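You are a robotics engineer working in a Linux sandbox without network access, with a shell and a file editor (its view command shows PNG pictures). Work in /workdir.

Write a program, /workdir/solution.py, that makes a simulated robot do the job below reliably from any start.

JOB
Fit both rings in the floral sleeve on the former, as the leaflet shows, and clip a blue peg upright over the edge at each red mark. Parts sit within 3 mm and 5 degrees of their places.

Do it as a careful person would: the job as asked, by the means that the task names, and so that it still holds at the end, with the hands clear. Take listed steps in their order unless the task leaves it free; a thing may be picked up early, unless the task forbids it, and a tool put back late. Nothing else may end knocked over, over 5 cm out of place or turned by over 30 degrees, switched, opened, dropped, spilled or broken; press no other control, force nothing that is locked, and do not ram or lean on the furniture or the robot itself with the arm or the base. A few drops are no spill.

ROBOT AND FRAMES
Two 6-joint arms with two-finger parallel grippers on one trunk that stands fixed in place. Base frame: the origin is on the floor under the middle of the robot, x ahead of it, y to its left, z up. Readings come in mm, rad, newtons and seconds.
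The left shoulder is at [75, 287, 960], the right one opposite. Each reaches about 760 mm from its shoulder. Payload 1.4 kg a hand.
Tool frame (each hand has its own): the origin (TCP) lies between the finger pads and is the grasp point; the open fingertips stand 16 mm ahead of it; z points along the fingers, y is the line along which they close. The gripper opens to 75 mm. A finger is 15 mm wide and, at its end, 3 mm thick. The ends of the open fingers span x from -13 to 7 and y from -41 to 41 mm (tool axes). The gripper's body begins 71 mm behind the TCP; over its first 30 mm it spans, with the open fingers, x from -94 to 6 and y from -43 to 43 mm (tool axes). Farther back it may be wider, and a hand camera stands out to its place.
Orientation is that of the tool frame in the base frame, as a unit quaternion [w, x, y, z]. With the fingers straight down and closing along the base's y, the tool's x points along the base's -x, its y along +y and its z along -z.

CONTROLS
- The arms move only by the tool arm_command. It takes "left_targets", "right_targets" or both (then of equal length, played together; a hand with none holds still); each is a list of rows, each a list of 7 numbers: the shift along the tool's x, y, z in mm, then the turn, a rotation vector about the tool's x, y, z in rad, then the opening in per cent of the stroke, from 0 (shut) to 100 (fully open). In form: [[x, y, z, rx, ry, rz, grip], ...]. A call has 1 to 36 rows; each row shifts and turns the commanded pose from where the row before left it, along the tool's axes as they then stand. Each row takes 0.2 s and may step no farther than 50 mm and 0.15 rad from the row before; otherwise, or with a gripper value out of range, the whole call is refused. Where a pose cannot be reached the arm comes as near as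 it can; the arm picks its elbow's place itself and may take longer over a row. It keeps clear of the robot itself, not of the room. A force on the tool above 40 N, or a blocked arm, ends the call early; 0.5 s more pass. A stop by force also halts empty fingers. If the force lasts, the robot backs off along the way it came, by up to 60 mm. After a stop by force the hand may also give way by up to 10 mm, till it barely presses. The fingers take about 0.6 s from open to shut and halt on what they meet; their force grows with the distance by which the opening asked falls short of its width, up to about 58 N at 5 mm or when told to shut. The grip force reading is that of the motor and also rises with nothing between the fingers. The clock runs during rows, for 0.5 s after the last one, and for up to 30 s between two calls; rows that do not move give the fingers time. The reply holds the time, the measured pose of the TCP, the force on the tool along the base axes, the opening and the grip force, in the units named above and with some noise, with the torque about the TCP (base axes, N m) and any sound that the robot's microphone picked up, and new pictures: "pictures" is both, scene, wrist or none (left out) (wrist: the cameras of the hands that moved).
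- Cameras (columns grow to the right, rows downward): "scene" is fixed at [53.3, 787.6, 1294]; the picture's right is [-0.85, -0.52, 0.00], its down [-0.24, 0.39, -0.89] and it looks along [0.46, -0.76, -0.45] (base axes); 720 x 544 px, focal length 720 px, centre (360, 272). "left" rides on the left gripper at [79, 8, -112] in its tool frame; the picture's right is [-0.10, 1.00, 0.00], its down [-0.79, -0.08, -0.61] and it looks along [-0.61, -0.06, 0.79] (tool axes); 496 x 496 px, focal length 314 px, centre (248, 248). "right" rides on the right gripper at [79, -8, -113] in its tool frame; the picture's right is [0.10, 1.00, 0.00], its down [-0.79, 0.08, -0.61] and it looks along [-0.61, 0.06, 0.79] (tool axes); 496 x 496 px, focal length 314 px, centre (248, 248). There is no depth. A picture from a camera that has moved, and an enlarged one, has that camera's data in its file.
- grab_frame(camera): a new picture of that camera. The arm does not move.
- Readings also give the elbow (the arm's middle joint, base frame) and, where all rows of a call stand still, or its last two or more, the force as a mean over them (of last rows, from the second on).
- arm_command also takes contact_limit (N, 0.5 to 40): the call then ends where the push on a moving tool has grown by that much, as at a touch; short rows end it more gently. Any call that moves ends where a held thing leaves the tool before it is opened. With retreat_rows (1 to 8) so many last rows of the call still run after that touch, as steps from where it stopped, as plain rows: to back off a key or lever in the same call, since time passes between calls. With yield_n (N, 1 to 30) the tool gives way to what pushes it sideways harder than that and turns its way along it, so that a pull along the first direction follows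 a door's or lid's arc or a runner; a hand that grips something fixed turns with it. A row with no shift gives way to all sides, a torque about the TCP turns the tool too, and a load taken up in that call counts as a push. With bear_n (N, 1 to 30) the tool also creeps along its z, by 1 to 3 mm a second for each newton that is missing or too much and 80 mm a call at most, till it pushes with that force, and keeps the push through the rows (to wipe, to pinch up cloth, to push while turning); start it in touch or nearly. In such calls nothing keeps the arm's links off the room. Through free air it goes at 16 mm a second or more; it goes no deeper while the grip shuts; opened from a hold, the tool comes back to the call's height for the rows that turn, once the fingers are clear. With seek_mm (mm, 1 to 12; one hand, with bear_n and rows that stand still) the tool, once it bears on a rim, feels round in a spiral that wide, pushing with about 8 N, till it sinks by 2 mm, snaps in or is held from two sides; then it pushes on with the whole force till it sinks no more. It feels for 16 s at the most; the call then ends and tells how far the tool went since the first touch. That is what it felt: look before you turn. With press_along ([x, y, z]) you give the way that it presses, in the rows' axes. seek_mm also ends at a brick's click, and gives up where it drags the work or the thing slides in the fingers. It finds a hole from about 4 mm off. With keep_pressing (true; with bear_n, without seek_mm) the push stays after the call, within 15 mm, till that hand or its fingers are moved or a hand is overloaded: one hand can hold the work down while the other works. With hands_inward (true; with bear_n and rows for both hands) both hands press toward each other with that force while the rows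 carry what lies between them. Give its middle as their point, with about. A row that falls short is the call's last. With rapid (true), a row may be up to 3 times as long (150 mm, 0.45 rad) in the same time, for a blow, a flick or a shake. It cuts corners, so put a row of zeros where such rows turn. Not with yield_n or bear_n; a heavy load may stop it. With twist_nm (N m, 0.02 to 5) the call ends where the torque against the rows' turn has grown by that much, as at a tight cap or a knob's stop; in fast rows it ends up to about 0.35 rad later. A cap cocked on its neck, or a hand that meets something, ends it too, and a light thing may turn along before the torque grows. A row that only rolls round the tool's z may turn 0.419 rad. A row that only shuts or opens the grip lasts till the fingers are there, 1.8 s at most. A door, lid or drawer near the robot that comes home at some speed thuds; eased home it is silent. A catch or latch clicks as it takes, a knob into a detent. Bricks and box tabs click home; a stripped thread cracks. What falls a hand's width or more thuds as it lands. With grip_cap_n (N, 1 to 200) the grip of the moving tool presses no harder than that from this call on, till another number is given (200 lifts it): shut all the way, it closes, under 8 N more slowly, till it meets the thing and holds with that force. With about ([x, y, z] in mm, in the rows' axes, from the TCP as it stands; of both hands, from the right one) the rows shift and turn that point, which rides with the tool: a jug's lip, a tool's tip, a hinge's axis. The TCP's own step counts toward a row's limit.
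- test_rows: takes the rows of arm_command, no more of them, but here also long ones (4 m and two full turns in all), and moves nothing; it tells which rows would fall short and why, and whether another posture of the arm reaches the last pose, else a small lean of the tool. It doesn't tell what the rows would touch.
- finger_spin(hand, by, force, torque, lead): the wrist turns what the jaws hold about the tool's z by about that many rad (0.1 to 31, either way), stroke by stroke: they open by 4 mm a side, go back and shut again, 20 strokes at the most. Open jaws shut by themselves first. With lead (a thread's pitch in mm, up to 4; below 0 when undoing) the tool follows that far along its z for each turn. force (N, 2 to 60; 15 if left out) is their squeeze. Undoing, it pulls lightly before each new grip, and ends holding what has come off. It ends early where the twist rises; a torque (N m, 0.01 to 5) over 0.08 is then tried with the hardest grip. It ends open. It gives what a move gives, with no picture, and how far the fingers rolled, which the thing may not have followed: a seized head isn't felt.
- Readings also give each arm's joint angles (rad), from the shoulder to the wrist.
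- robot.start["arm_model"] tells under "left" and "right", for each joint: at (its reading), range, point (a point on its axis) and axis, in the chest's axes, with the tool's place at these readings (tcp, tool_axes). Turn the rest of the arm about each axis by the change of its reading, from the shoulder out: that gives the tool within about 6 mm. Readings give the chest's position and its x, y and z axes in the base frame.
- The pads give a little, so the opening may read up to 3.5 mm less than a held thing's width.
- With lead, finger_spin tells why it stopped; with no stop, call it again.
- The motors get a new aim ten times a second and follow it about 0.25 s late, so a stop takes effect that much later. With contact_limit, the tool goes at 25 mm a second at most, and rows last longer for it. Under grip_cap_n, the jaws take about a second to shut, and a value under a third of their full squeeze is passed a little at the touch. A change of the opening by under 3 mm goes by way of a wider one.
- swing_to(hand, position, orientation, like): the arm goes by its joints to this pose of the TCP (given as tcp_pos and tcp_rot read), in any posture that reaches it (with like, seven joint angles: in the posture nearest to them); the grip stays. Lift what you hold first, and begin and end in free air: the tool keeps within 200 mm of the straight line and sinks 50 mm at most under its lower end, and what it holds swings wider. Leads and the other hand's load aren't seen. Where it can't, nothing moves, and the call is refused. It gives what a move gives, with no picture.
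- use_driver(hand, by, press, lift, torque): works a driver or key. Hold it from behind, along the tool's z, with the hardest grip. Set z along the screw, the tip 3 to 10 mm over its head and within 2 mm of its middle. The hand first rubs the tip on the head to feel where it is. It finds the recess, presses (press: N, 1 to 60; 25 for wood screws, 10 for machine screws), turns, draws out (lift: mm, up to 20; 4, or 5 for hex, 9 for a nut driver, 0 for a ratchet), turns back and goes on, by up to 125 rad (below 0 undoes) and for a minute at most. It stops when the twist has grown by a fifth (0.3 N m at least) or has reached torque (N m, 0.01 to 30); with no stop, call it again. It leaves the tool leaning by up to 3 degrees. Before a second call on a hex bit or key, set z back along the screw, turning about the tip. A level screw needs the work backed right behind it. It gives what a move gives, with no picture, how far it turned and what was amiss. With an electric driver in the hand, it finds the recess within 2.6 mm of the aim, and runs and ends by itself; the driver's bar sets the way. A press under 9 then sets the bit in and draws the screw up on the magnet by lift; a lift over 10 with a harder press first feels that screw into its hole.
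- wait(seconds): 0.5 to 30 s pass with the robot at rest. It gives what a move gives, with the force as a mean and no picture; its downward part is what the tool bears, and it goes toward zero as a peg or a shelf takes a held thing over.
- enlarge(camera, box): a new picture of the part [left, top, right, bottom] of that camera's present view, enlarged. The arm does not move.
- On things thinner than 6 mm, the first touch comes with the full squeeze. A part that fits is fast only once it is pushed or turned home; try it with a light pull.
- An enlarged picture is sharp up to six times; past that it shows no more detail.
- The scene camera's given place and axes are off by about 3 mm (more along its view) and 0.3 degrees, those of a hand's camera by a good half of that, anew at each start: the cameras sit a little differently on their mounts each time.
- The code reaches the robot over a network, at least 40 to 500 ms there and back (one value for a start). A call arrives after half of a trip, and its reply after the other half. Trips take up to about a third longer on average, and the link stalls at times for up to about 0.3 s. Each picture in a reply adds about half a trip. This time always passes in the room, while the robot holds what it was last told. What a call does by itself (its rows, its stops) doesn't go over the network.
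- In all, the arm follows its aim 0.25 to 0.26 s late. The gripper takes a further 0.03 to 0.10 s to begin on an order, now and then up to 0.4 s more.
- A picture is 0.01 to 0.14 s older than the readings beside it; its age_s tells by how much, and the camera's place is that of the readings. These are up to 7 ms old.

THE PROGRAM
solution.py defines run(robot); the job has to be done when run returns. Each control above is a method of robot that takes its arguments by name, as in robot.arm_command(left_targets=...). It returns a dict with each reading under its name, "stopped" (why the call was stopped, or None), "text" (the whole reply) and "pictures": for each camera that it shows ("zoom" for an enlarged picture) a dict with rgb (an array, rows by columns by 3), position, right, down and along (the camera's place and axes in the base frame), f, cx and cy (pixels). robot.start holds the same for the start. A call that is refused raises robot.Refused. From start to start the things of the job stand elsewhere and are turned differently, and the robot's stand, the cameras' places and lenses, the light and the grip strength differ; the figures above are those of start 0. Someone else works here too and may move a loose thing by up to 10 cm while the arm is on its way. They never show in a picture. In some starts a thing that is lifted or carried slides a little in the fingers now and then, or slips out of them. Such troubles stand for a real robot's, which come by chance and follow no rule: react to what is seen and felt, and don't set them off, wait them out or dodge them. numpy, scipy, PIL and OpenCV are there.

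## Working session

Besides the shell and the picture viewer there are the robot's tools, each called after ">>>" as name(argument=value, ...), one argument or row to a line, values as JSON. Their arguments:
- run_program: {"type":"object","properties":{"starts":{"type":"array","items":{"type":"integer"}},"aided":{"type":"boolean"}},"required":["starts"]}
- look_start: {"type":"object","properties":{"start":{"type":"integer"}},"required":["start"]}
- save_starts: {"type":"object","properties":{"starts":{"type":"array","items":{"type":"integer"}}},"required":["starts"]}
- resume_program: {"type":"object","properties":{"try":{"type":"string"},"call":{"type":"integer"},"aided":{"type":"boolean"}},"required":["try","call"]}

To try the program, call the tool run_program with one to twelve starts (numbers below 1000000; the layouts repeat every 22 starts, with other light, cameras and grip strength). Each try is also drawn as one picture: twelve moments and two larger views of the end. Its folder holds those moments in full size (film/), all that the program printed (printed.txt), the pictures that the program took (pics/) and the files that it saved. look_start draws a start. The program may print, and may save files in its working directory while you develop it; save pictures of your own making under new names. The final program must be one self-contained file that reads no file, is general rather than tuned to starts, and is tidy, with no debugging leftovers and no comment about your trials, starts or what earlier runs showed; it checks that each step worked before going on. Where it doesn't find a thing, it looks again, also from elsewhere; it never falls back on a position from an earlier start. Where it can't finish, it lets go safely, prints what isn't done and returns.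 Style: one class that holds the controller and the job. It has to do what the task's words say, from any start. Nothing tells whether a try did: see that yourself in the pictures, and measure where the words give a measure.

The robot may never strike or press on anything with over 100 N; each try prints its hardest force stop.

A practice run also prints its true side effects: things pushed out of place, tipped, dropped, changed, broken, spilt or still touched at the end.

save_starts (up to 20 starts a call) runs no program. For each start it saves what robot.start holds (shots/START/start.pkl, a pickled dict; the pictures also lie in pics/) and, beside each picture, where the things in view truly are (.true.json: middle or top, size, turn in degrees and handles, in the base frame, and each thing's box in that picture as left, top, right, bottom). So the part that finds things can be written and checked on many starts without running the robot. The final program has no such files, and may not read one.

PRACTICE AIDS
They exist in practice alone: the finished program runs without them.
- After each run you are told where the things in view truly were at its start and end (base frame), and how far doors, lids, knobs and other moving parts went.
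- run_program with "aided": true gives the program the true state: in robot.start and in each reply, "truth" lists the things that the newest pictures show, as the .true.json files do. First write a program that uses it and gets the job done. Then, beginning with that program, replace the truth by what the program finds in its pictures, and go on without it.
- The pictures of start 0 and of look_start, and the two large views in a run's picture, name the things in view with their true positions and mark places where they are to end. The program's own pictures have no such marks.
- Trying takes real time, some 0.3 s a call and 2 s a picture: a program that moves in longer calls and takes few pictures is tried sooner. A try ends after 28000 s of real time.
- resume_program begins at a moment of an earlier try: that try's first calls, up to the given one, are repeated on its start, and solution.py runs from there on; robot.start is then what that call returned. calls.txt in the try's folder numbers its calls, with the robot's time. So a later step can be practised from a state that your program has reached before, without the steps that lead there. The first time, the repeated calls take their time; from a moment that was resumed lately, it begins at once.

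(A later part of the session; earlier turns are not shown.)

>>> run_program(
  starts=[440,443,445,448,450,452,455,457,459,461],
)

```text
start 440: the program ran to its end; ended at 929 s after 623 calls; force stops 0; side effects: none; picture: runs/058_start440/film.png
truly, at the start (base frame, mm): plain ring middle [529.0, 385.0, 767.0], turned -90.0 degrees; floral sleeve middle [634.0, 230.0, 807.0], turned -90.0 degrees; spoked ring middle [629.0, -200.0, 773.0], turned -90.0 degrees; blue peg middle [462.0, -96.0, 806.0], turned 0.0 degrees; blue peg middle [462.0, -127.0, 806.0], turned 0.0 degrees; blue peg middle [462.0, -158.0, 806.0], turned 0.0 degrees; blue peg middle [462.0, -189.0, 806.0], turned 0.0 degrees; blue peg middle [462.0, -220.0, 806.0], turned 0.0 degrees; blue peg middle [462.0, -251.0, 806.0], turned 0.0 degrees; blue peg middle [462.0, -282.0, 806.0], turned 0.0 degrees; blue peg middle [462.0, -313.0, 806.0], turned 0.0 degrees; blue peg middle [462.0, -344.0, 806.0], turned 0.0 degrees; blue peg lever middle [454.0, -96.0, 803.0], turned to 9.7 degrees (shut 0.0, open 15.0); blue peg lever middle [454.0, -344.0, 803.0], turned to 9.7 degrees (shut 0.0, open 15.0); blue peg lever middle [454.0, -127.0, 803.0], turned to 9.7 degrees (shut 0.0, open 15.0); blue peg lever middle [454.0, -313.0, 803.0], turned to 9.7 degrees (shut 0.0, open 15.0)
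truly, at the end (base frame, mm): floral sleeve middle [635.0, 41.0, 830.0], turned -131.0 degrees; spoked ring middle [635.0, 41.0, 888.0], turned -91.0 degrees; blue peg middle [574.0, -9.0, 907.0], turned -31.0 degrees; blue peg middle [707.0, 12.0, 906.0], turned 16.0 degrees; blue peg middle [623.0, 118.0, 906.0], turned 151.0 degrees; blue peg middle [574.0, 91.0, 905.0], turned 50.0 degrees; blue peg middle [674.0, 108.0, 907.0], turned 0.0 degrees; blue peg middle [708.0, 66.0, 905.0], turned -7.0 degrees; blue peg middle [672.0, -28.0, 906.0], turned -136.0 degrees; blue peg middle [620.0, -36.0, 908.0], turned 152.0 degrees; blue peg middle [556.0, 42.0, 907.0], turned -50.0 degrees; blue peg lever middle [580.0, 85.0, 903.0], turned to 12.0 degrees (shut 0.0, open 15.0); blue peg lever middle [624.0, 110.0, 904.0], turned to 10.7 degrees (shut 0.0, open 15.0); blue peg lever middle [564.0, 42.0, 905.0], turned to 11.7 degrees (shut 0.0, open 15.0); blue peg lever middle [621.0, -29.0, 905.0], turned to 10.8 degrees (shut 0.0, open 15.0); blue peg lever middle [580.0, -4.0, 905.0], turned to 11.5 degrees (shut 0.0, open 15.0)
truly, parts that move: blue peg lever turns from 0 (shut) to 15 (open) degrees: 9.7 at the start, 9.5 to 9.7 on the way, 9.5 at the end; blue peg lever turns from 0 (shut) to 15 (open) degrees: 9.7 at the start, 9.5 to 9.7 on the way, 9.5 at the end; blue peg lever turns from 0 (shut) to 15 (open) degrees: 9.7 at the start, 9.5 to 9.7 on the way, 9.5 at the end; blue peg lever turns from 0 (shut) to 15 (open) degrees: 9.7 at the start, 9.5 to 9.7 on the way, 9.5 at the end; blue peg lever turns from 0 (shut) to 15 (open) degrees: 9.7 at the start, 9.5 to 9.7 on the way, 9.5 at the end; blue peg lever turns from 0 (shut) to 15 (open) degrees: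 9.7 at the start, 9.5 to 9.7 on the way, 9.5 at the end; blue peg lever turns from 0 (shut) to 15 (open) degrees: 9.7 at the start, 9.5 to 9.7 on the way, 9.5 at the end; blue peg lever turns from 0 (shut) to 15 (open) degrees: 9.7 at the start, 9.5 to 9.7 on the way, 9.5 at the end
Done.

start 443: the program ran to its end; ended at 1039 s after 655 calls; force stops 0; side effects: none; picture: runs/058_start443/film.png
truly, at the start (base frame, mm): plain ring middle [429.0, 235.0, 767.0], turned -90.0 degrees; floral sleeve middle [534.0, 80.0, 807.0], turned -90.0 degrees; spoked ring middle [529.0, -350.0, 773.0], turned -90.0 degrees; blue peg middle [362.0, -246.0, 806.0], turned 0.0 degrees; blue peg middle [362.0, -277.0, 806.0], turned 0.0 degrees; blue peg middle [362.0, -308.0, 806.0], turned 0.0 degrees; blue peg middle [362.0, -339.0, 806.0], turned 0.0 degrees; blue peg middle [362.0, -370.0, 806.0], turned 0.0 degrees; blue peg middle [362.0, -401.0, 806.0], turned 0.0 degrees; blue peg middle [362.0, -432.0, 806.0], turned 0.0 degrees; blue peg middle [362.0, -463.0, 806.0], turned 0.0 degrees; blue peg middle [362.0, -494.0, 806.0], turned 0.0 degrees; blue peg lever middle [354.0, -339.0, 803.0], turned to 9.7 degrees (shut 0.0, open 15.0); blue peg lever middle [354.0, -370.0, 803.0], turned to 9.7 degrees (shut 0.0, open 15.0); blue peg lever middle [354.0, -308.0, 803.0], turned to 9.7 degrees (shut 0.0, open 15.0); blue peg lever middle [354.0, -401.0, 803.0], turned to 9.7 degrees (shut 0.0, open 15.0)
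truly, at the end (base frame, mm): floral sleeve middle [533.0, -108.0, 830.0], turned -131.0 degrees; spoked ring middle [533.0, -109.0, 888.0], turned -91.0 degrees; blue peg middle [473.0, -159.0, 904.0], turned 85.0 degrees; blue peg middle [605.0, -137.0, 907.0], turned 41.0 degrees; blue peg middle [521.0, -31.0, 905.0], turned 44.0 degrees; blue peg middle [474.0, -57.0, 906.0], turned 54.0 degrees; blue peg middle [574.0, -42.0, 907.0], turned 28.0 degrees; blue peg middle [607.0, -84.0, 905.0], turned -13.0 degrees; blue peg middle [570.0, -177.0, 907.0], turned -148.0 degrees; blue peg middle [518.0, -185.0, 902.0], turned 123.0 degrees; blue peg middle [454.0, -108.0, 907.0], turned 72.0 degrees; blue peg lever middle [523.0, -39.0, 903.0], turned to 12.3 degrees (shut 0.0, open 15.0); blue peg lever middle [480.0, -62.0, 903.0], turned to 12.3 degrees (shut 0.0, open 15.0); blue peg lever middle [479.0, -154.0, 901.0], turned to 11.8 degrees (shut 0.0, open 15.0); blue peg lever middle [520.0, -178.0, 900.0], turned to 11.7 degrees (shut 0.0, open 15.0); blue peg lever middle [570.0, -49.0, 904.0], turned to 11.1 degrees (shut 0.0, open 15.0)
truly, parts that move: blue peg lever turns from 0 (shut) to 15 (open) degrees: 9.7 at the start, 9.6 to 9.7 on the way, 9.6 at the end; blue peg lever turns from 0 (shut) to 15 (open) degrees: 9.7 at the start, 9.6 to 9.7 on the way, 9.6 at the end; blue peg lever turns from 0 (shut) to 15 (open) degrees: 9.7 at the start, 9.6 to 9.7 on the way, 9.6 at the end; blue peg lever turns from 0 (shut) to 15 (open) degrees: 9.7 at the start, 9.6 to 9.7 on the way, 9.6 at the end; blue peg lever turns from 0 (shut) to 15 (open) degrees: 9.7 at the start, 9.5 to 9.7 on the way, 9.5 at the end; blue peg lever turns from 0 (shut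) to 15 (open) degrees: 9.7 at the start, 9.5 to 9.7 on the way, 9.5 at the end; blue peg lever turns from 0 (shut) to 15 (open) degrees: 9.5 at the start, 9.4 to 9.5 on the way, 9.4 at the end; blue peg lever turns from 0 (shut) to 15 (open) degrees: 9.5 at the start, 9.4 to 9.5 on the way, 9.4 at the end
clip_peg: a peg does not get down over the edge
Done.

start 445: the program ran to its end; ended at 835 s after 523 calls; force stops 0; side effects: none; picture: runs/058_start445/film.png
truly, at the start (base frame, mm): plain ring middle [529.0, 285.0, 767.0], turned -90.0 degrees; floral sleeve middle [634.0, 130.0, 807.0], turned -90.0 degrees; spoked ring middle [629.0, -300.0, 773.0], turned -90.0 degrees; blue peg middle [462.0, -196.0, 806.0], turned 0.0 degrees; blue peg middle [462.0, -227.0, 806.0], turned 0.0 degrees; blue peg middle [462.0, -258.0, 806.0], turned 0.0 degrees; blue peg middle [462.0, -289.0, 806.0], turned 0.0 degrees; blue peg middle [462.0, -320.0, 806.0], turned 0.0 degrees; blue peg middle [462.0, -413.0, 806.0], turned 0.0 degrees; blue peg middle [462.0, -444.0, 806.0], turned 0.0 degrees; blue peg lever middle [454.0, -444.0, 803.0], turned to 9.7 degrees (shut 0.0, open 15.0); blue peg lever middle [454.0, -413.0, 803.0], turned to 9.7 degrees (shut 0.0, open 15.0); blue peg lever middle [454.0, -382.0, 803.0], turned to 9.7 degrees (shut 0.0, open 15.0); blue peg lever middle [454.0, -351.0, 803.0], turned to 9.7 degrees (shut 0.0, open 15.0); blue peg lever middle [454.0, -320.0, 803.0], turned to 9.7 degrees (shut 0.0, open 15.0); blue peg lever middle [454.0, -196.0, 803.0], turned to 9.7 degrees (shut 0.0, open 15.0)
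truly, at the end (base frame, mm): floral sleeve middle [634.0, -58.0, 830.0], turned -130.0 degrees; spoked ring middle [635.0, -59.0, 888.0], turned -91.0 degrees; blue peg middle [575.0, -8.0, 905.0], turned 55.0 degrees; blue peg middle [621.0, 18.0, 906.0], turned 42.0 degrees; blue peg middle [674.0, 8.0, 907.0], turned -4.0 degrees; blue peg middle [708.0, -33.0, 906.0], turned -41.0 degrees; blue peg middle [707.0, -86.0, 905.0], turned -17.0 degrees; blue peg middle [673.0, -126.0, 905.0], turned -142.0 degrees; blue peg middle [622.0, -136.0, 905.0], turned 164.0 degrees; blue peg middle [575.0, -110.0, 906.0], turned 117.0 degrees; blue peg middle [556.0, -60.0, 906.0], turned 87.0 degrees; blue peg lever middle [581.0, -14.0, 902.0], turned to 13.0 degrees (shut 0.0, open 15.0); blue peg lever middle [622.0, 10.0, 904.0], turned to 12.3 degrees (shut 0.0, open 15.0); blue peg lever middle [581.0, -105.0, 903.0], turned to 11.0 degrees (shut 0.0, open 15.0); blue peg lever middle [564.0, -60.0, 903.0], turned to 11.9 degrees (shut 0.0, open 15.0); blue peg lever middle [623.0, -128.0, 902.0], turned to 10.2 degrees (shut 0.0, open 15.0)
truly, parts that move: blue peg lever turns from 0 (shut) to 15 (open) degrees: 9.7 at the start, 9.6 to 9.7 on the way, 9.6 at the end; blue peg lever turns from 0 (shut) to 15 (open) degrees: 9.7 at the start, 9.5 to 9.7 on the way, 9.5 at the end; blue peg lever turns from 0 (shut) to 15 (open) degrees: 9.7 at the start, 9.5 to 9.7 on the way, 9.5 at the end; blue peg lever turns from 0 (shut) to 15 (open) degrees: 9.7 at the start, 9.5 to 9.7 on the way, 9.5 at the end; blue peg lever turns from 0 (shut) to 15 (open) degrees: 9.7 at the start, 9.5 to 9.7 on the way, 9.5 at the end; blue peg lever turns from 0 (shut) to 15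 (open) degrees: 9.7 at the start, 9.5 to 9.7 on the way, 9.5 at the end; blue peg lever turns from 0 (shut) to 15 (open) degrees: 9.7 at the start, 9.5 to 9.7 on the way, 9.5 at the end; blue peg lever turns from 0 (shut) to 15 (open) degrees: 9.7 at the start, 9.5 to 9.7 on the way, 9.5 at the end
Done.

start 448: the program ran to its end; ended at 802 s after 620 calls; force stops 0; side effects: none; picture: runs/058_start448/film.png
truly, at the start (base frame, mm): plain ring middle [579.0, 285.0, 767.0], turned -90.0 degrees; floral sleeve middle [678.0, 117.0, 807.0], turned -90.0 degrees; spoked ring middle [679.0, -300.0, 773.0], turned -90.0 degrees; blue peg middle [512.0, -196.0, 806.0], turned 0.0 degrees; blue peg middle [512.0, -227.0, 806.0], turned 0.0 degrees; blue peg middle [512.0, -258.0, 806.0], turned 0.0 degrees; blue peg middle [512.0, -289.0, 806.0], turned 0.0 degrees; blue peg middle [512.0, -320.0, 806.0], turned 0.0 degrees; blue peg middle [512.0, -351.0, 806.0], turned 0.0 degrees; blue peg middle [512.0, -382.0, 806.0], turned 0.0 degrees; blue peg middle [512.0, -413.0, 806.0], turned 0.0 degrees; blue peg middle [512.0, -444.0, 806.0], turned 0.0 degrees; blue peg lever middle [504.0, -444.0, 803.0], turned to 9.7 degrees (shut 0.0, open 15.0); blue peg lever middle [504.0, -413.0, 803.0], turned to 9.7 degrees (shut 0.0, open 15.0); blue peg lever middle [504.0, -382.0, 803.0], turned to 9.7 degrees (shut 0.0, open 15.0); blue peg lever middle [504.0, -351.0, 803.0], turned to 9.7 degrees (shut 0.0, open 15.0)
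truly, at the end (base frame, mm): floral sleeve middle [686.0, -58.0, 830.0], turned -114.0 degrees; spoked ring middle [685.0, -59.0, 888.0], turned -84.0 degrees; blue peg middle [620.0, -15.0, 906.0], turned 61.0 degrees; blue peg middle [665.0, 17.0, 905.0], turned 51.0 degrees; blue peg middle [718.0, 12.0, 905.0], turned 25.0 degrees; blue peg middle [756.0, -25.0, 905.0], turned -9.0 degrees; blue peg middle [761.0, -77.0, 905.0], turned -8.0 degrees; blue peg middle [732.0, -121.0, 905.0], turned -16.0 degrees; blue peg middle [681.0, -136.0, 905.0], turned 126.0 degrees; blue peg middle [632.0, -115.0, 905.0], turned 26.0 degrees; blue peg middle [608.0, -68.0, 904.0], turned 72.0 degrees; blue peg lever middle [627.0, -19.0, 903.0], turned to 12.1 degrees (shut 0.0, open 15.0); blue peg lever middle [667.0, 9.0, 903.0], turned to 12.7 degrees (shut 0.0, open 15.0); blue peg lever middle [637.0, -110.0, 902.0], turned to 10.7 degrees (shut 0.0, open 15.0); blue peg lever middle [681.0, -129.0, 903.0], turned to 9.9 degrees (shut 0.0, open 15.0); blue peg lever middle [616.0, -67.0, 902.0], turned to 11.8 degrees (shut 0.0, open 15.0)
truly, parts that move: blue peg lever turns from 0 (shut) to 15 (open) degrees: 9.7 at the start, 9.7 to 9.7 on the way, 9.7 at the end; blue peg lever turns from 0 (shut) to 15 (open) degrees: 9.7 at the start, 9.7 to 9.7 on the way, 9.7 at the end; blue peg lever turns from 0 (shut) to 15 (open) degrees: 9.7 at the start, 9.7 to 9.7 on the way, 9.7 at the end; blue peg lever turns from 0 (shut) to 15 (open) degrees: 9.7 at the start, 9.5 to 9.7 on the way, 9.5 at the end; blue peg lever turns from 0 (shut) to 15 (open) degrees: 9.7 at the start, 9.5 to 9.7 on the way, 9.5 at the end; blue peg lever turns from 0 (shut) to 15 (open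) degrees: 9.7 at the start, 9.5 to 9.7 on the way, 9.5 at the end; blue peg lever turns from 0 (shut) to 15 (open) degrees: 9.7 at the start, 9.5 to 9.7 on the way, 9.5 at the end; blue peg lever turns from 0 (shut) to 15 (open) degrees: 9.7 at the start, 9.5 to 9.7 on the way, 9.5 at the end
Done.

start 450: the program ran to its end; ended at 1005 s after 562 calls; force stops 0; side effects: none; picture: runs/058_start450/film.png
truly, at the start (base frame, mm): plain ring middle [429.0, 235.0, 767.0], turned -90.0 degrees; floral sleeve middle [534.0, 80.0, 807.0], turned -90.0 degrees; spoked ring middle [529.0, -350.0, 773.0], turned -90.0 degrees; blue peg middle [362.0, -246.0, 806.0], turned 0.0 degrees; blue peg middle [362.0, -277.0, 806.0], turned 0.0 degrees; blue peg middle [362.0, -308.0, 806.0], turned 0.0 degrees; blue peg middle [362.0, -339.0, 806.0], turned 0.0 degrees; blue peg middle [362.0, -370.0, 806.0], turned 0.0 degrees; blue peg middle [362.0, -401.0, 806.0], turned 0.0 degrees; blue peg middle [362.0, -432.0, 806.0], turned 0.0 degrees; blue peg middle [362.0, -463.0, 806.0], turned 0.0 degrees; blue peg middle [362.0, -494.0, 806.0], turned 0.0 degrees; blue peg lever middle [354.0, -308.0, 803.0], turned to 9.7 degrees (shut 0.0, open 15.0); blue peg lever middle [354.0, -277.0, 803.0], turned to 9.7 degrees (shut 0.0, open 15.0); blue peg lever middle [354.0, -339.0, 803.0], turned to 9.7 degrees (shut 0.0, open 15.0); blue peg lever middle [354.0, -246.0, 803.0], turned to 9.7 degrees (shut 0.0, open 15.0)
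truly, at the end (base frame, mm): floral sleeve middle [534.0, -108.0, 830.0], turned -130.0 degrees; spoked ring middle [534.0, -109.0, 888.0], turned -91.0 degrees; blue peg middle [474.0, -158.0, 906.0], turned 120.0 degrees; blue peg middle [607.0, -137.0, 905.0], turned -13.0 degrees; blue peg middle [521.0, -32.0, 905.0], turned 129.0 degrees; blue peg middle [475.0, -58.0, 904.0], turned 50.0 degrees; blue peg middle [575.0, -42.0, 907.0], turned -3.0 degrees; blue peg middle [607.0, -83.0, 907.0], turned -20.0 degrees; blue peg middle [572.0, -177.0, 906.0], turned -145.0 degrees; blue peg middle [519.0, -185.0, 906.0], turned 170.0 degrees; blue peg middle [456.0, -109.0, 906.0], turned 84.0 degrees; blue peg lever middle [522.0, -40.0, 903.0], turned to 12.4 degrees (shut 0.0, open 15.0); blue peg lever middle [481.0, -63.0, 902.0], turned to 12.8 degrees (shut 0.0, open 15.0); blue peg lever middle [480.0, -153.0, 903.0], turned to 10.8 degrees (shut 0.0, open 15.0); blue peg lever middle [521.0, -178.0, 903.0], turned to 10.0 degrees (shut 0.0, open 15.0); blue peg lever middle [464.0, -108.0, 903.0], turned to 11.6 degrees (shut 0.0, open 15.0)
truly, parts that move: blue peg lever turns from 0 (shut) to 15 (open) degrees: 9.7 at the start, 9.6 to 9.7 on the way, 9.6 at the end; blue peg lever turns from 0 (shut) to 15 (open) degrees: 9.7 at the start, 9.5 to 9.7 on the way, 9.5 at the end; blue peg lever turns from 0 (shut) to 15 (open) degrees: 9.7 at the start, 9.6 to 9.7 on the way, 9.6 at the end; blue peg lever turns from 0 (shut) to 15 (open) degrees: 9.7 at the start, 9.5 to 9.7 on the way, 9.5 at the end; blue peg lever turns from 0 (shut) to 15 (open) degrees: 9.6 at the start, 9.6 to 9.6 on the way, 9.6 at the end; blue peg lever turns from 0 (shut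) to 15 (open) degrees: 9.6 at the start, 9.5 to 9.6 on the way, 9.5 at the end; blue peg lever turns from 0 (shut) to 15 (open) degrees: 9.5 at the start, 9.5 to 9.5 on the way, 9.5 at the end; blue peg lever turns from 0 (shut) to 15 (open) degrees: 9.5 at the start, 9.5 to 9.5 on the way, 9.5 at the end
Done.

start 452: the program ran to its end; ended at 884 s after 591 calls; force stops 0; side effects: none; picture: runs/058_start452/film.png
truly, at the start (base frame, mm): plain ring middle [579.0, 385.0, 767.0], turned -90.0 degrees; floral sleeve middle [684.0, 230.0, 807.0], turned -90.0 degrees; spoked ring middle [679.0, -200.0, 773.0], turned -90.0 degrees; blue peg middle [512.0, -96.0, 806.0], turned 0.0 degrees; blue peg middle [512.0, -127.0, 806.0], turned 0.0 degrees; blue peg middle [512.0, -158.0, 806.0], turned 0.0 degrees; blue peg middle [512.0, -189.0, 806.0], turned 0.0 degrees; blue peg middle [512.0, -220.0, 806.0], turned 0.0 degrees; blue peg middle [512.0, -251.0, 806.0], turned 0.0 degrees; blue peg middle [512.0, -282.0, 806.0], turned 0.0 degrees; blue peg middle [512.0, -313.0, 806.0], turned 0.0 degrees; blue peg middle [512.0, -344.0, 806.0], turned 0.0 degrees; blue peg lever middle [504.0, -96.0, 803.0], turned to 9.7 degrees (shut 0.0, open 15.0); blue peg lever middle [504.0, -344.0, 803.0], turned to 9.7 degrees (shut 0.0, open 15.0); blue peg lever middle [504.0, -313.0, 803.0], turned to 9.7 degrees (shut 0.0, open 15.0); blue peg lever middle [504.0, -127.0, 803.0], turned to 9.7 degrees (shut 0.0, open 15.0)
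truly, at the end (base frame, mm): floral sleeve middle [685.0, 41.0, 830.0], turned -121.0 degrees; spoked ring middle [685.0, 41.0, 888.0], turned -91.0 degrees; blue peg middle [624.0, -9.0, 905.0], turned 8.0 degrees; blue peg middle [757.0, 13.0, 906.0], turned 41.0 degrees; blue peg middle [673.0, 118.0, 906.0], turned 166.0 degrees; blue peg middle [624.0, 91.0, 904.0], turned 49.0 degrees; blue peg middle [724.0, 108.0, 905.0], turned 56.0 degrees; blue peg middle [758.0, 67.0, 905.0], turned 5.0 degrees; blue peg middle [722.0, -27.0, 906.0], turned -101.0 degrees; blue peg middle [670.0, -36.0, 906.0], turned 70.0 degrees; blue peg middle [606.0, 42.0, 908.0], turned 64.0 degrees; blue peg lever middle [630.0, 86.0, 902.0], turned to 13.0 degrees (shut 0.0, open 15.0); blue peg lever middle [674.0, 110.0, 903.0], turned to 11.8 degrees (shut 0.0, open 15.0); blue peg lever middle [614.0, 42.0, 906.0], turned to 11.1 degrees (shut 0.0, open 15.0); blue peg lever middle [720.0, 101.0, 902.0], turned to 11.5 degrees (shut 0.0, open 15.0); blue peg lever middle [630.0, -4.0, 902.0], turned to 11.8 degrees (shut 0.0, open 15.0)
truly, parts that move: blue peg lever turns from 0 (shut) to 15 (open) degrees: 9.7 at the start, 9.5 to 9.7 on the way, 9.5 at the end; blue peg lever turns from 0 (shut) to 15 (open) degrees: 9.7 at the start, 9.5 to 9.7 on the way, 9.5 at the end; blue peg lever turns from 0 (shut) to 15 (open) degrees: 9.7 at the start, 9.5 to 9.7 on the way, 9.5 at the end; blue peg lever turns from 0 (shut) to 15 (open) degrees: 9.7 at the start, 9.5 to 9.7 on the way, 9.5 at the end; blue peg lever turns from 0 (shut) to 15 (open) degrees: 9.7 at the start, 9.5 to 9.7 on the way, 9.5 at the end; blue peg lever turns from 0 (shut) to 15 (open) degrees: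 9.7 at the start, 9.5 to 9.7 on the way, 9.5 at the end; blue peg lever turns from 0 (shut) to 15 (open) degrees: 9.7 at the start, 9.6 to 9.7 on the way, 9.6 at the end; blue peg lever turns from 0 (shut) to 15 (open) degrees: 9.7 at the start, 9.6 to 9.7 on the way, 9.6 at the end
Not done: the peg at mark 5 sits amiss.

start 455: the program ran to its end; ended at 956 s after 678 calls; force stops 0; side effects: none; picture: runs/058_start455/film.png
truly, at the start (base frame, mm): plain ring middle [529.0, 335.0, 767.0], turned -90.0 degrees; floral sleeve middle [634.0, 180.0, 807.0], turned -90.0 degrees; spoked ring middle [629.0, -250.0, 773.0], turned -90.0 degrees; blue peg middle [462.0, -146.0, 806.0], turned 0.0 degrees; blue peg middle [462.0, -177.0, 806.0], turned 0.0 degrees; blue peg middle [462.0, -208.0, 806.0], turned 0.0 degrees; blue peg middle [462.0, -239.0, 806.0], turned 0.0 degrees; blue peg middle [462.0, -270.0, 806.0], turned 0.0 degrees; blue peg middle [462.0, -301.0, 806.0], turned 0.0 degrees; blue peg middle [462.0, -332.0, 806.0], turned 0.0 degrees; blue peg middle [462.0, -363.0, 806.0], turned 0.0 degrees; blue peg middle [462.0, -394.0, 806.0], turned 0.0 degrees; blue peg lever middle [454.0, -394.0, 803.0], turned to 9.7 degrees (shut 0.0, open 15.0); blue peg lever middle [454.0, -363.0, 803.0], turned to 9.7 degrees (shut 0.0, open 15.0); blue peg lever middle [454.0, -146.0, 803.0], turned to 9.7 degrees (shut 0.0, open 15.0); blue peg lever middle [454.0, -332.0, 803.0], turned to 9.7 degrees (shut 0.0, open 15.0)
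truly, at the end (base frame, mm): floral sleeve middle [635.0, -9.0, 830.0], turned -131.0 degrees; spoked ring middle [635.0, -9.0, 888.0], turned -91.0 degrees; blue peg middle [574.0, -58.0, 907.0], turned 113.0 degrees; blue peg middle [707.0, -38.0, 906.0], turned 23.0 degrees; blue peg middle [623.0, 68.0, 906.0], turned 120.0 degrees; blue peg middle [575.0, 41.0, 905.0], turned 46.0 degrees; blue peg middle [674.0, 58.0, 906.0], turned -6.0 degrees; blue peg middle [708.0, 16.0, 907.0], turned -45.0 degrees; blue peg middle [672.0, -77.0, 908.0], turned -136.0 degrees; blue peg middle [620.0, -86.0, 908.0], turned 165.0 degrees; blue peg middle [556.0, -9.0, 905.0], turned 70.0 degrees; blue peg lever middle [581.0, 36.0, 902.0], turned to 12.4 degrees (shut 0.0, open 15.0); blue peg lever middle [624.0, 60.0, 904.0], turned to 11.4 degrees (shut 0.0, open 15.0); blue peg lever middle [564.0, -9.0, 903.0], turned to 12.1 degrees (shut 0.0, open 15.0); blue peg lever middle [622.0, -78.0, 905.0], turned to 9.8 degrees (shut 0.0, open 15.0); blue peg lever middle [580.0, -53.0, 904.0], turned to 10.9 degrees (shut 0.0, open 15.0)
truly, parts that move: blue peg lever turns from 0 (shut) to 15 (open) degrees: 9.7 at the start, 9.5 to 9.7 on the way, 9.5 at the end; blue peg lever turns from 0 (shut) to 15 (open) degrees: 9.7 at the start, 9.5 to 9.7 on the way, 9.5 at the end; blue peg lever turns from 0 (shut) to 15 (open) degrees: 9.7 at the start, 9.5 to 9.7 on the way, 9.5 at the end; blue peg lever turns from 0 (shut) to 15 (open) degrees: 9.7 at the start, 9.5 to 9.7 on the way, 9.5 at the end; blue peg lever turns from 0 (shut) to 15 (open) degrees: 9.7 at the start, 9.5 to 9.7 on the way, 9.5 at the end; blue peg lever turns from 0 (shut) to 15 (open) degrees: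 9.7 at the start, 9.5 to 9.7 on the way, 9.5 at the end; blue peg lever turns from 0 (shut) to 15 (open) degrees: 9.7 at the start, 9.5 to 9.7 on the way, 9.5 at the end; blue peg lever turns from 0 (shut) to 15 (open) degrees: 9.7 at the start, 9.6 to 9.7 on the way, 9.6 at the end
Not done: the peg at mark 7 sits amiss; the peg at mark 8 sits amiss.

start 457: the program ran to its end; ended at 905 s after 524 calls; force stops 0; side effects: none; picture: runs/058_start457/film.png
truly, at the start (base frame, mm): plain ring middle [429.0, 235.0, 767.0], turned -90.0 degrees; floral sleeve middle [534.0, 80.0, 807.0], turned -90.0 degrees; spoked ring middle [529.0, -350.0, 773.0], turned -90.0 degrees; blue peg middle [362.0, -246.0, 806.0], turned 0.0 degrees; blue peg middle [362.0, -277.0, 806.0], turned 0.0 degrees; blue peg middle [362.0, -308.0, 806.0], turned 0.0 degrees; blue peg middle [362.0, -339.0, 806.0], turned 0.0 degrees; blue peg middle [362.0, -370.0, 806.0], turned 0.0 degrees; blue peg middle [362.0, -401.0, 806.0], turned 0.0 degrees; blue peg middle [362.0, -432.0, 806.0], turned 0.0 degrees; blue peg middle [362.0, -463.0, 806.0], turned 0.0 degrees; blue peg middle [362.0, -494.0, 806.0], turned 0.0 degrees; blue peg lever middle [354.0, -370.0, 803.0], turned to 9.7 degrees (shut 0.0, open 15.0); blue peg lever middle [354.0, -401.0, 803.0], turned to 9.7 degrees (shut 0.0, open 15.0); blue peg lever middle [354.0, -339.0, 803.0], turned to 9.7 degrees (shut 0.0, open 15.0); blue peg lever middle [354.0, -432.0, 803.0], turned to 9.7 degrees (shut 0.0, open 15.0)
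truly, at the end (base frame, mm): floral sleeve middle [533.0, -108.0, 830.0], turned -131.0 degrees; spoked ring middle [533.0, -109.0, 888.0], turned -91.0 degrees; blue peg middle [474.0, -160.0, 906.0], turned -27.0 degrees; blue peg middle [606.0, -137.0, 905.0], turned 54.0 degrees; blue peg middle [521.0, -32.0, 906.0], turned 118.0 degrees; blue peg middle [473.0, -58.0, 905.0], turned 52.0 degrees; blue peg middle [573.0, -42.0, 907.0], turned -7.0 degrees; blue peg middle [607.0, -83.0, 907.0], turned 24.0 degrees; blue peg middle [572.0, -176.0, 907.0], turned -136.0 degrees; blue peg middle [519.0, -185.0, 906.0], turned -3.0 degrees; blue peg middle [455.0, -110.0, 905.0], turned -76.0 degrees; blue peg lever middle [522.0, -39.0, 903.0], turned to 12.7 degrees (shut 0.0, open 15.0); blue peg lever middle [479.0, -64.0, 902.0], turned to 13.1 degrees (shut 0.0, open 15.0); blue peg lever middle [569.0, -49.0, 904.0], turned to 11.2 degrees (shut 0.0, open 15.0); blue peg lever middle [480.0, -155.0, 903.0], turned to 10.9 degrees (shut 0.0, open 15.0); blue peg lever middle [520.0, -178.0, 903.0], turned to 9.9 degrees (shut 0.0, open 15.0)
truly, parts that move: blue peg lever turns from 0 (shut) to 15 (open) degrees: 9.7 at the start, 9.6 to 9.7 on the way, 9.6 at the end; blue peg lever turns from 0 (shut) to 15 (open) degrees: 9.7 at the start, 9.6 to 9.7 on the way, 9.6 at the end; blue peg lever turns from 0 (shut) to 15 (open) degrees: 9.7 at the start, 9.6 to 9.7 on the way, 9.6 at the end; blue peg lever turns from 0 (shut) to 15 (open) degrees: 9.7 at the start, 9.7 to 9.7 on the way, 9.7 at the end; blue peg lever turns from 0 (shut) to 15 (open) degrees: 9.7 at the start, 9.6 to 9.7 on the way, 9.6 at the end; blue peg lever turns from 0 (shut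) to 15 (open) degrees: 9.7 at the start, 9.5 to 9.7 on the way, 9.5 at the end; blue peg lever turns from 0 (shut) to 15 (open) degrees: 9.7 at the start, 9.5 to 9.7 on the way, 9.5 at the end; blue peg lever turns from 0 (shut) to 15 (open) degrees: 9.5 at the start, 9.4 to 9.5 on the way, 9.4 at the end
Done.

start 459: the program ran to its end; ended at 1153 s after 776 calls; force stops 0; side effects: none; picture: runs/058_start459/film.png
truly, at the start (base frame, mm): plain ring middle [529.0, 285.0, 767.0], turned -90.0 degrees; floral sleeve middle [634.0, 130.0, 807.0], turned -90.0 degrees; spoked ring middle [629.0, -300.0, 773.0], turned -90.0 degrees; blue peg middle [462.0, -196.0, 806.0], turned 0.0 degrees; blue peg middle [462.0, -227.0, 806.0], turned 0.0 degrees; blue peg middle [462.0, -258.0, 806.0], turned 0.0 degrees; blue peg middle [462.0, -289.0, 806.0], turned 0.0 degrees; blue peg middle [462.0, -320.0, 806.0], turned 0.0 degrees; blue peg middle [462.0, -351.0, 806.0], turned 0.0 degrees; blue peg middle [462.0, -382.0, 806.0], turned 0.0 degrees; blue peg middle [462.0, -413.0, 806.0], turned 0.0 degrees; blue peg middle [462.0, -444.0, 806.0], turned 0.0 degrees; blue peg lever middle [454.0, -444.0, 803.0], turned to 9.7 degrees (shut 0.0, open 15.0); blue peg lever middle [454.0, -413.0, 803.0], turned to 9.7 degrees (shut 0.0, open 15.0); blue peg lever middle [454.0, -382.0, 803.0], turned to 9.7 degrees (shut 0.0, open 15.0); blue peg lever middle [454.0, -351.0, 803.0], turned to 9.7 degrees (shut 0.0, open 15.0)
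truly, at the end (base frame, mm): floral sleeve middle [634.0, -59.0, 830.0], turned -131.0 degrees; spoked ring middle [635.0, -59.0, 888.0], turned -91.0 degrees; blue peg middle [574.0, -110.0, 905.0], turned 10.0 degrees; blue peg middle [707.0, -86.0, 906.0], turned 34.0 degrees; blue peg middle [623.0, 18.0, 906.0], turned 57.0 degrees; blue peg middle [574.0, -8.0, 906.0], turned 42.0 degrees; blue peg middle [674.0, 8.0, 905.0], turned 9.0 degrees; blue peg middle [707.0, -33.0, 906.0], turned 31.0 degrees; blue peg middle [672.0, -127.0, 906.0], turned -97.0 degrees; blue peg middle [620.0, -136.0, 903.0], turned 152.0 degrees; blue peg middle [556.0, -60.0, 906.0], turned 83.0 degrees; blue peg lever middle [581.0, -13.0, 904.0], turned to 12.6 degrees (shut 0.0, open 15.0); blue peg lever middle [625.0, 11.0, 903.0], turned to 11.8 degrees (shut 0.0, open 15.0); blue peg lever middle [581.0, -105.0, 903.0], turned to 12.1 degrees (shut 0.0, open 15.0); blue peg lever middle [564.0, -60.0, 903.0], turned to 12.9 degrees (shut 0.0, open 15.0); blue peg lever middle [622.0, -128.0, 900.0], turned to 12.0 degrees (shut 0.0, open 15.0)
truly, parts that move: blue peg lever turns from 0 (shut) to 15 (open) degrees: 9.7 at the start, 9.5 to 9.7 on the way, 9.5 at the end; blue peg lever turns from 0 (shut) to 15 (open) degrees: 9.7 at the start, 9.5 to 9.7 on the way, 9.5 at the end; blue peg lever turns from 0 (shut) to 15 (open) degrees: 9.7 at the start, 9.5 to 9.7 on the way, 9.5 at the end; blue peg lever turns from 0 (shut) to 15 (open) degrees: 9.7 at the start, 9.5 to 9.7 on the way, 9.5 at the end; blue peg lever turns from 0 (shut) to 15 (open) degrees: 9.7 at the start, 9.5 to 9.7 on the way, 9.5 at the end; blue peg lever turns from 0 (shut) to 15 (open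) degrees: 9.7 at the start, 9.5 to 9.7 on the way, 9.5 at the end; blue peg lever turns from 0 (shut) to 15 (open) degrees: 9.7 at the start, 9.5 to 9.7 on the way, 9.5 at the end; blue peg lever turns from 0 (shut) to 15 (open) degrees: 9.7 at the start, 9.5 to 9.7 on the way, 9.5 at the end
Done.

start 461: the program ran to its end; ended at 1302 s after 829 calls; force stops 0; side effects: none; picture: runs/058_start461/film.png
truly, at the start (base frame, mm): plain ring middle [479.0, 235.0, 767.0], turned -90.0 degrees; floral sleeve middle [584.0, 80.0, 807.0], turned -90.0 degrees; spoked ring middle [579.0, -350.0, 773.0], turned -90.0 degrees; blue peg middle [412.0, -246.0, 806.0], turned 0.0 degrees; blue peg middle [412.0, -277.0, 806.0], turned 0.0 degrees; blue peg middle [412.0, -308.0, 806.0], turned 0.0 degrees; blue peg middle [412.0, -339.0, 806.0], turned 0.0 degrees; blue peg middle [412.0, -432.0, 806.0], turned 0.0 degrees; blue peg middle [412.0, -463.0, 806.0], turned 0.0 degrees; blue peg middle [412.0, -494.0, 806.0], turned 0.0 degrees; blue peg lever middle [404.0, -494.0, 803.0], turned to 9.7 degrees (shut 0.0, open 15.0); blue peg lever middle [404.0, -463.0, 803.0], turned to 9.7 degrees (shut 0.0, open 15.0); blue peg lever middle [404.0, -432.0, 803.0], turned to 9.7 degrees (shut 0.0, open 15.0); blue peg lever middle [404.0, -401.0, 803.0], turned to 9.7 degrees (shut 0.0, open 15.0); blue peg lever middle [404.0, -370.0, 803.0], turned to 9.7 degrees (shut 0.0, open 15.0); blue peg lever middle [404.0, -339.0, 803.0], turned to 9.7 degrees (shut 0.0, open 15.0)
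truly, at the end (base frame, mm): floral sleeve middle [585.0, -109.0, 830.0], turned -121.0 degrees; spoked ring middle [585.0, -109.0, 888.0], turned -91.0 degrees; blue peg middle [524.0, -159.0, 906.0], turned -45.0 degrees; blue peg middle [657.0, -136.0, 906.0], turned 62.0 degrees; blue peg middle [572.0, -32.0, 907.0], turned 134.0 degrees; blue peg middle [526.0, -57.0, 905.0], turned 69.0 degrees; blue peg middle [624.0, -42.0, 907.0], turned 92.0 degrees; blue peg middle [658.0, -83.0, 911.0], turned 79.0 degrees; blue peg middle [624.0, -176.0, 907.0], turned 33.0 degrees; blue peg middle [571.0, -186.0, 908.0], turned 0.0 degrees; blue peg middle [506.0, -109.0, 905.0], turned 91.0 degrees; blue peg lever middle [573.0, -40.0, 904.0], turned to 11.4 degrees (shut 0.0, open 15.0); blue peg lever middle [532.0, -62.0, 903.0], turned to 12.2 degrees (shut 0.0, open 15.0); blue peg lever middle [531.0, -154.0, 904.0], turned to 11.2 degrees (shut 0.0, open 15.0); blue peg lever middle [572.0, -178.0, 905.0], turned to 10.0 degrees (shut 0.0, open 15.0); blue peg lever middle [620.0, -49.0, 904.0], turned to 10.6 degrees (shut 0.0, open 15.0)
truly, parts that move: blue peg lever turns from 0 (shut) to 15 (open) degrees: 9.7 at the start, 9.7 to 9.7 on the way, 9.7 at the end; blue peg lever turns from 0 (shut) to 15 (open) degrees: 9.7 at the start, 9.6 to 9.7 on the way, 9.6 at the end; blue peg lever turns from 0 (shut) to 15 (open) degrees: 9.7 at the start, 9.6 to 9.7 on the way, 9.6 at the end; blue peg lever turns from 0 (shut) to 15 (open) degrees: 9.7 at the start, 9.6 to 9.7 on the way, 9.6 at the end; blue peg lever turns from 0 (shut) to 15 (open) degrees: 9.7 at the start, 9.5 to 9.7 on the way, 9.5 at the end; blue peg lever turns from 0 (shut) to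 15 (open) degrees: 9.7 at the start, 9.5 to 9.7 on the way, 9.5 at the end; blue peg lever turns from 0 (shut) to 15 (open) degrees: 9.7 at the start, 9.5 to 9.7 on the way, 9.5 at the end; blue peg lever turns from 0 (shut) to 15 (open) degrees: 9.7 at the start, 9.5 to 9.7 on the way, 9.5 at the end
clip_peg: a peg does not get down over the edge
Not done: the peg at mark 7 sits amiss; the peg at mark 8 sits amiss.
```

```bash
cd /workdir && cmp solution.py cand_v2.py && for d in runs/058_*; do echo == $d; cat $d/printed.txt; done
```

```text
== runs/058_start440
Done.
== runs/058_start443
clip_peg: a peg does not get down over the edge
Done.
== runs/058_start445
Done.
== runs/058_start448
Done.
== runs/058_start450
Done.
== runs/058_start452
Not done: the peg at mark 5 sits amiss.
== runs/058_start455
Not done: the peg at mark 7 sits amiss; the peg at mark 8 sits amiss.
== runs/058_start457
Done.
== runs/058_start459
Done.
== runs/058_start461
clip_peg: a peg does not get down over the edge
Not done: the peg at mark 7 sits amiss; the peg at mark 8 sits amiss.
```

```bash
cd /workdir && python3 - <<'E'
import glob
for d in sorted(glob.glob('runs/058_*')):
    L=[l.split() for l in open(d+'/calls.txt') if l[0].isdigit()]
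    L=[l for l in L if len(l)>3 and l[3]!='wait']
    runs=[];n=0
    for l in L+[['0','0','s','end']]:
        if l[3] in('enlarge','grab_frame'): n+=1;t=l[1]
        else:
            if n>=4: runs.append((t,n))
            n=0
    print(d,'inspections at',runs,'end',L[-1][1])
E
cmp solution.py runs/058_start461/solution.py && echo "solution.py is the one tried"
```

```text
runs/058_start440 inspections at [('807.4', 5), ('928.8', 4)] end 928.8
runs/058_start443 inspections at [('949.0', 5), ('1038.7', 4)] end 1038.7
runs/058_start445 inspections at [('835.0', 4)] end 835.0
runs/058_start448 inspections at [('801.9', 4)] end 801.9
runs/058_start450 inspections at [('1004.5', 4)] end 1004.5
runs/058_start452 inspections at [('883.3', 4)] end 883.3
runs/058_start455 inspections at [('825.8', 5), ('956.1', 4)] end 956.1
runs/058_start457 inspections at [('904.1', 4)] end 904.1
runs/058_start459 inspections at [('1016.6', 5), ('1152.9', 4)] end 1152.9
runs/058_start461 inspections at [('1161.3', 5), ('1301.4', 4)] end 1301.4
solution.py is the one tried
```

View /workdir/runs/058_start461/film.png

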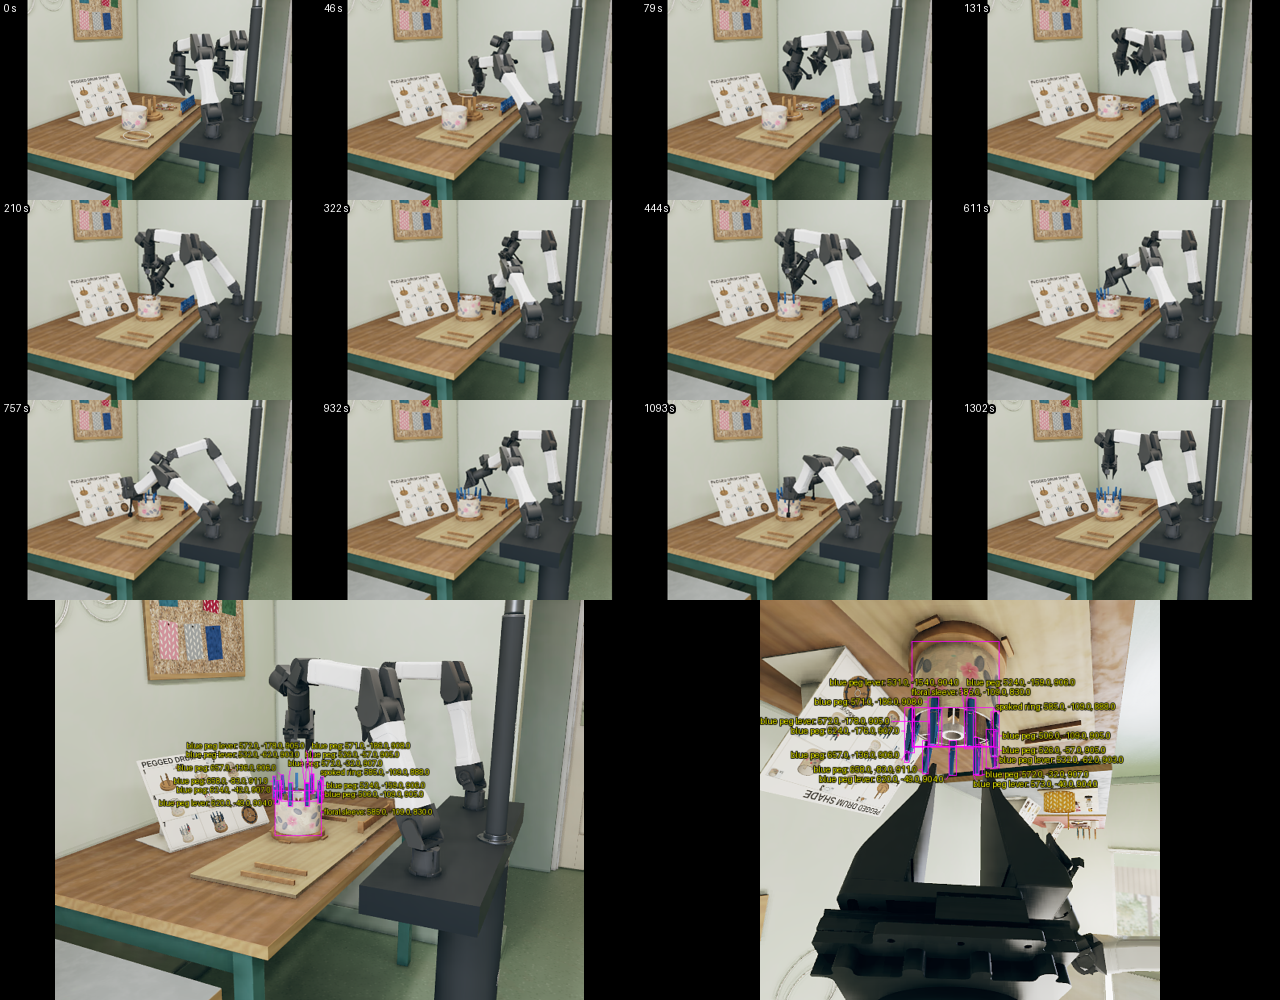

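View /workdir/runs/058_start443/film.png

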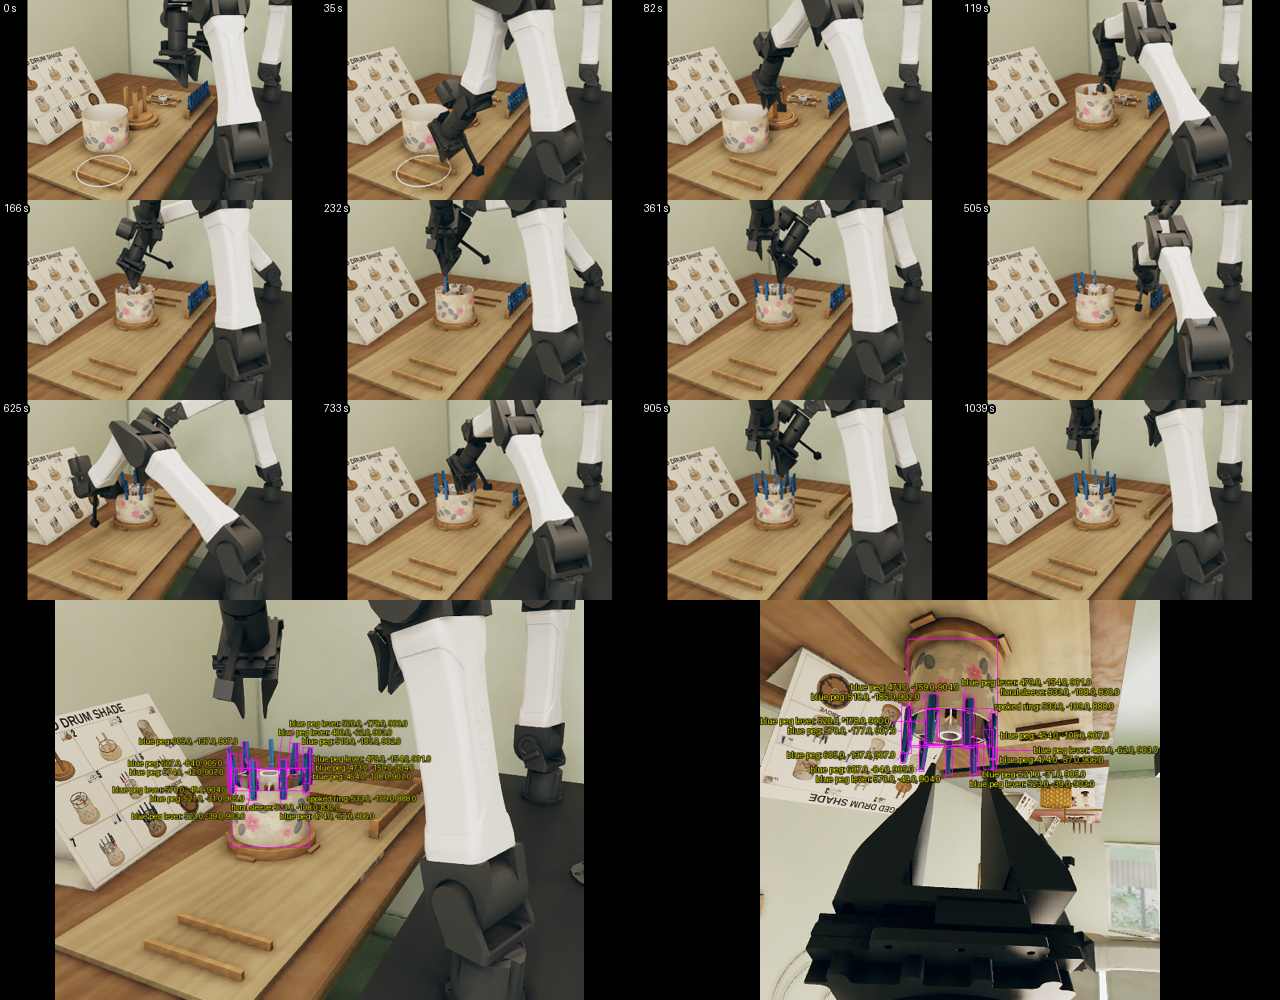

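```bash
cd /workdir && cp final_v1.py solution.py && cp pegs_v1.py pegs.py && cmp solution.py runs/056_start326/solution.py && echo "identical to the version of run 056" && python3 -c "import solution; print(solution.run)"; grep -c -i "truth\|debug\|open(" solution.py
```

```text
identical to the version of run 056
<function run at 0x7f5103d91a80>
0
```

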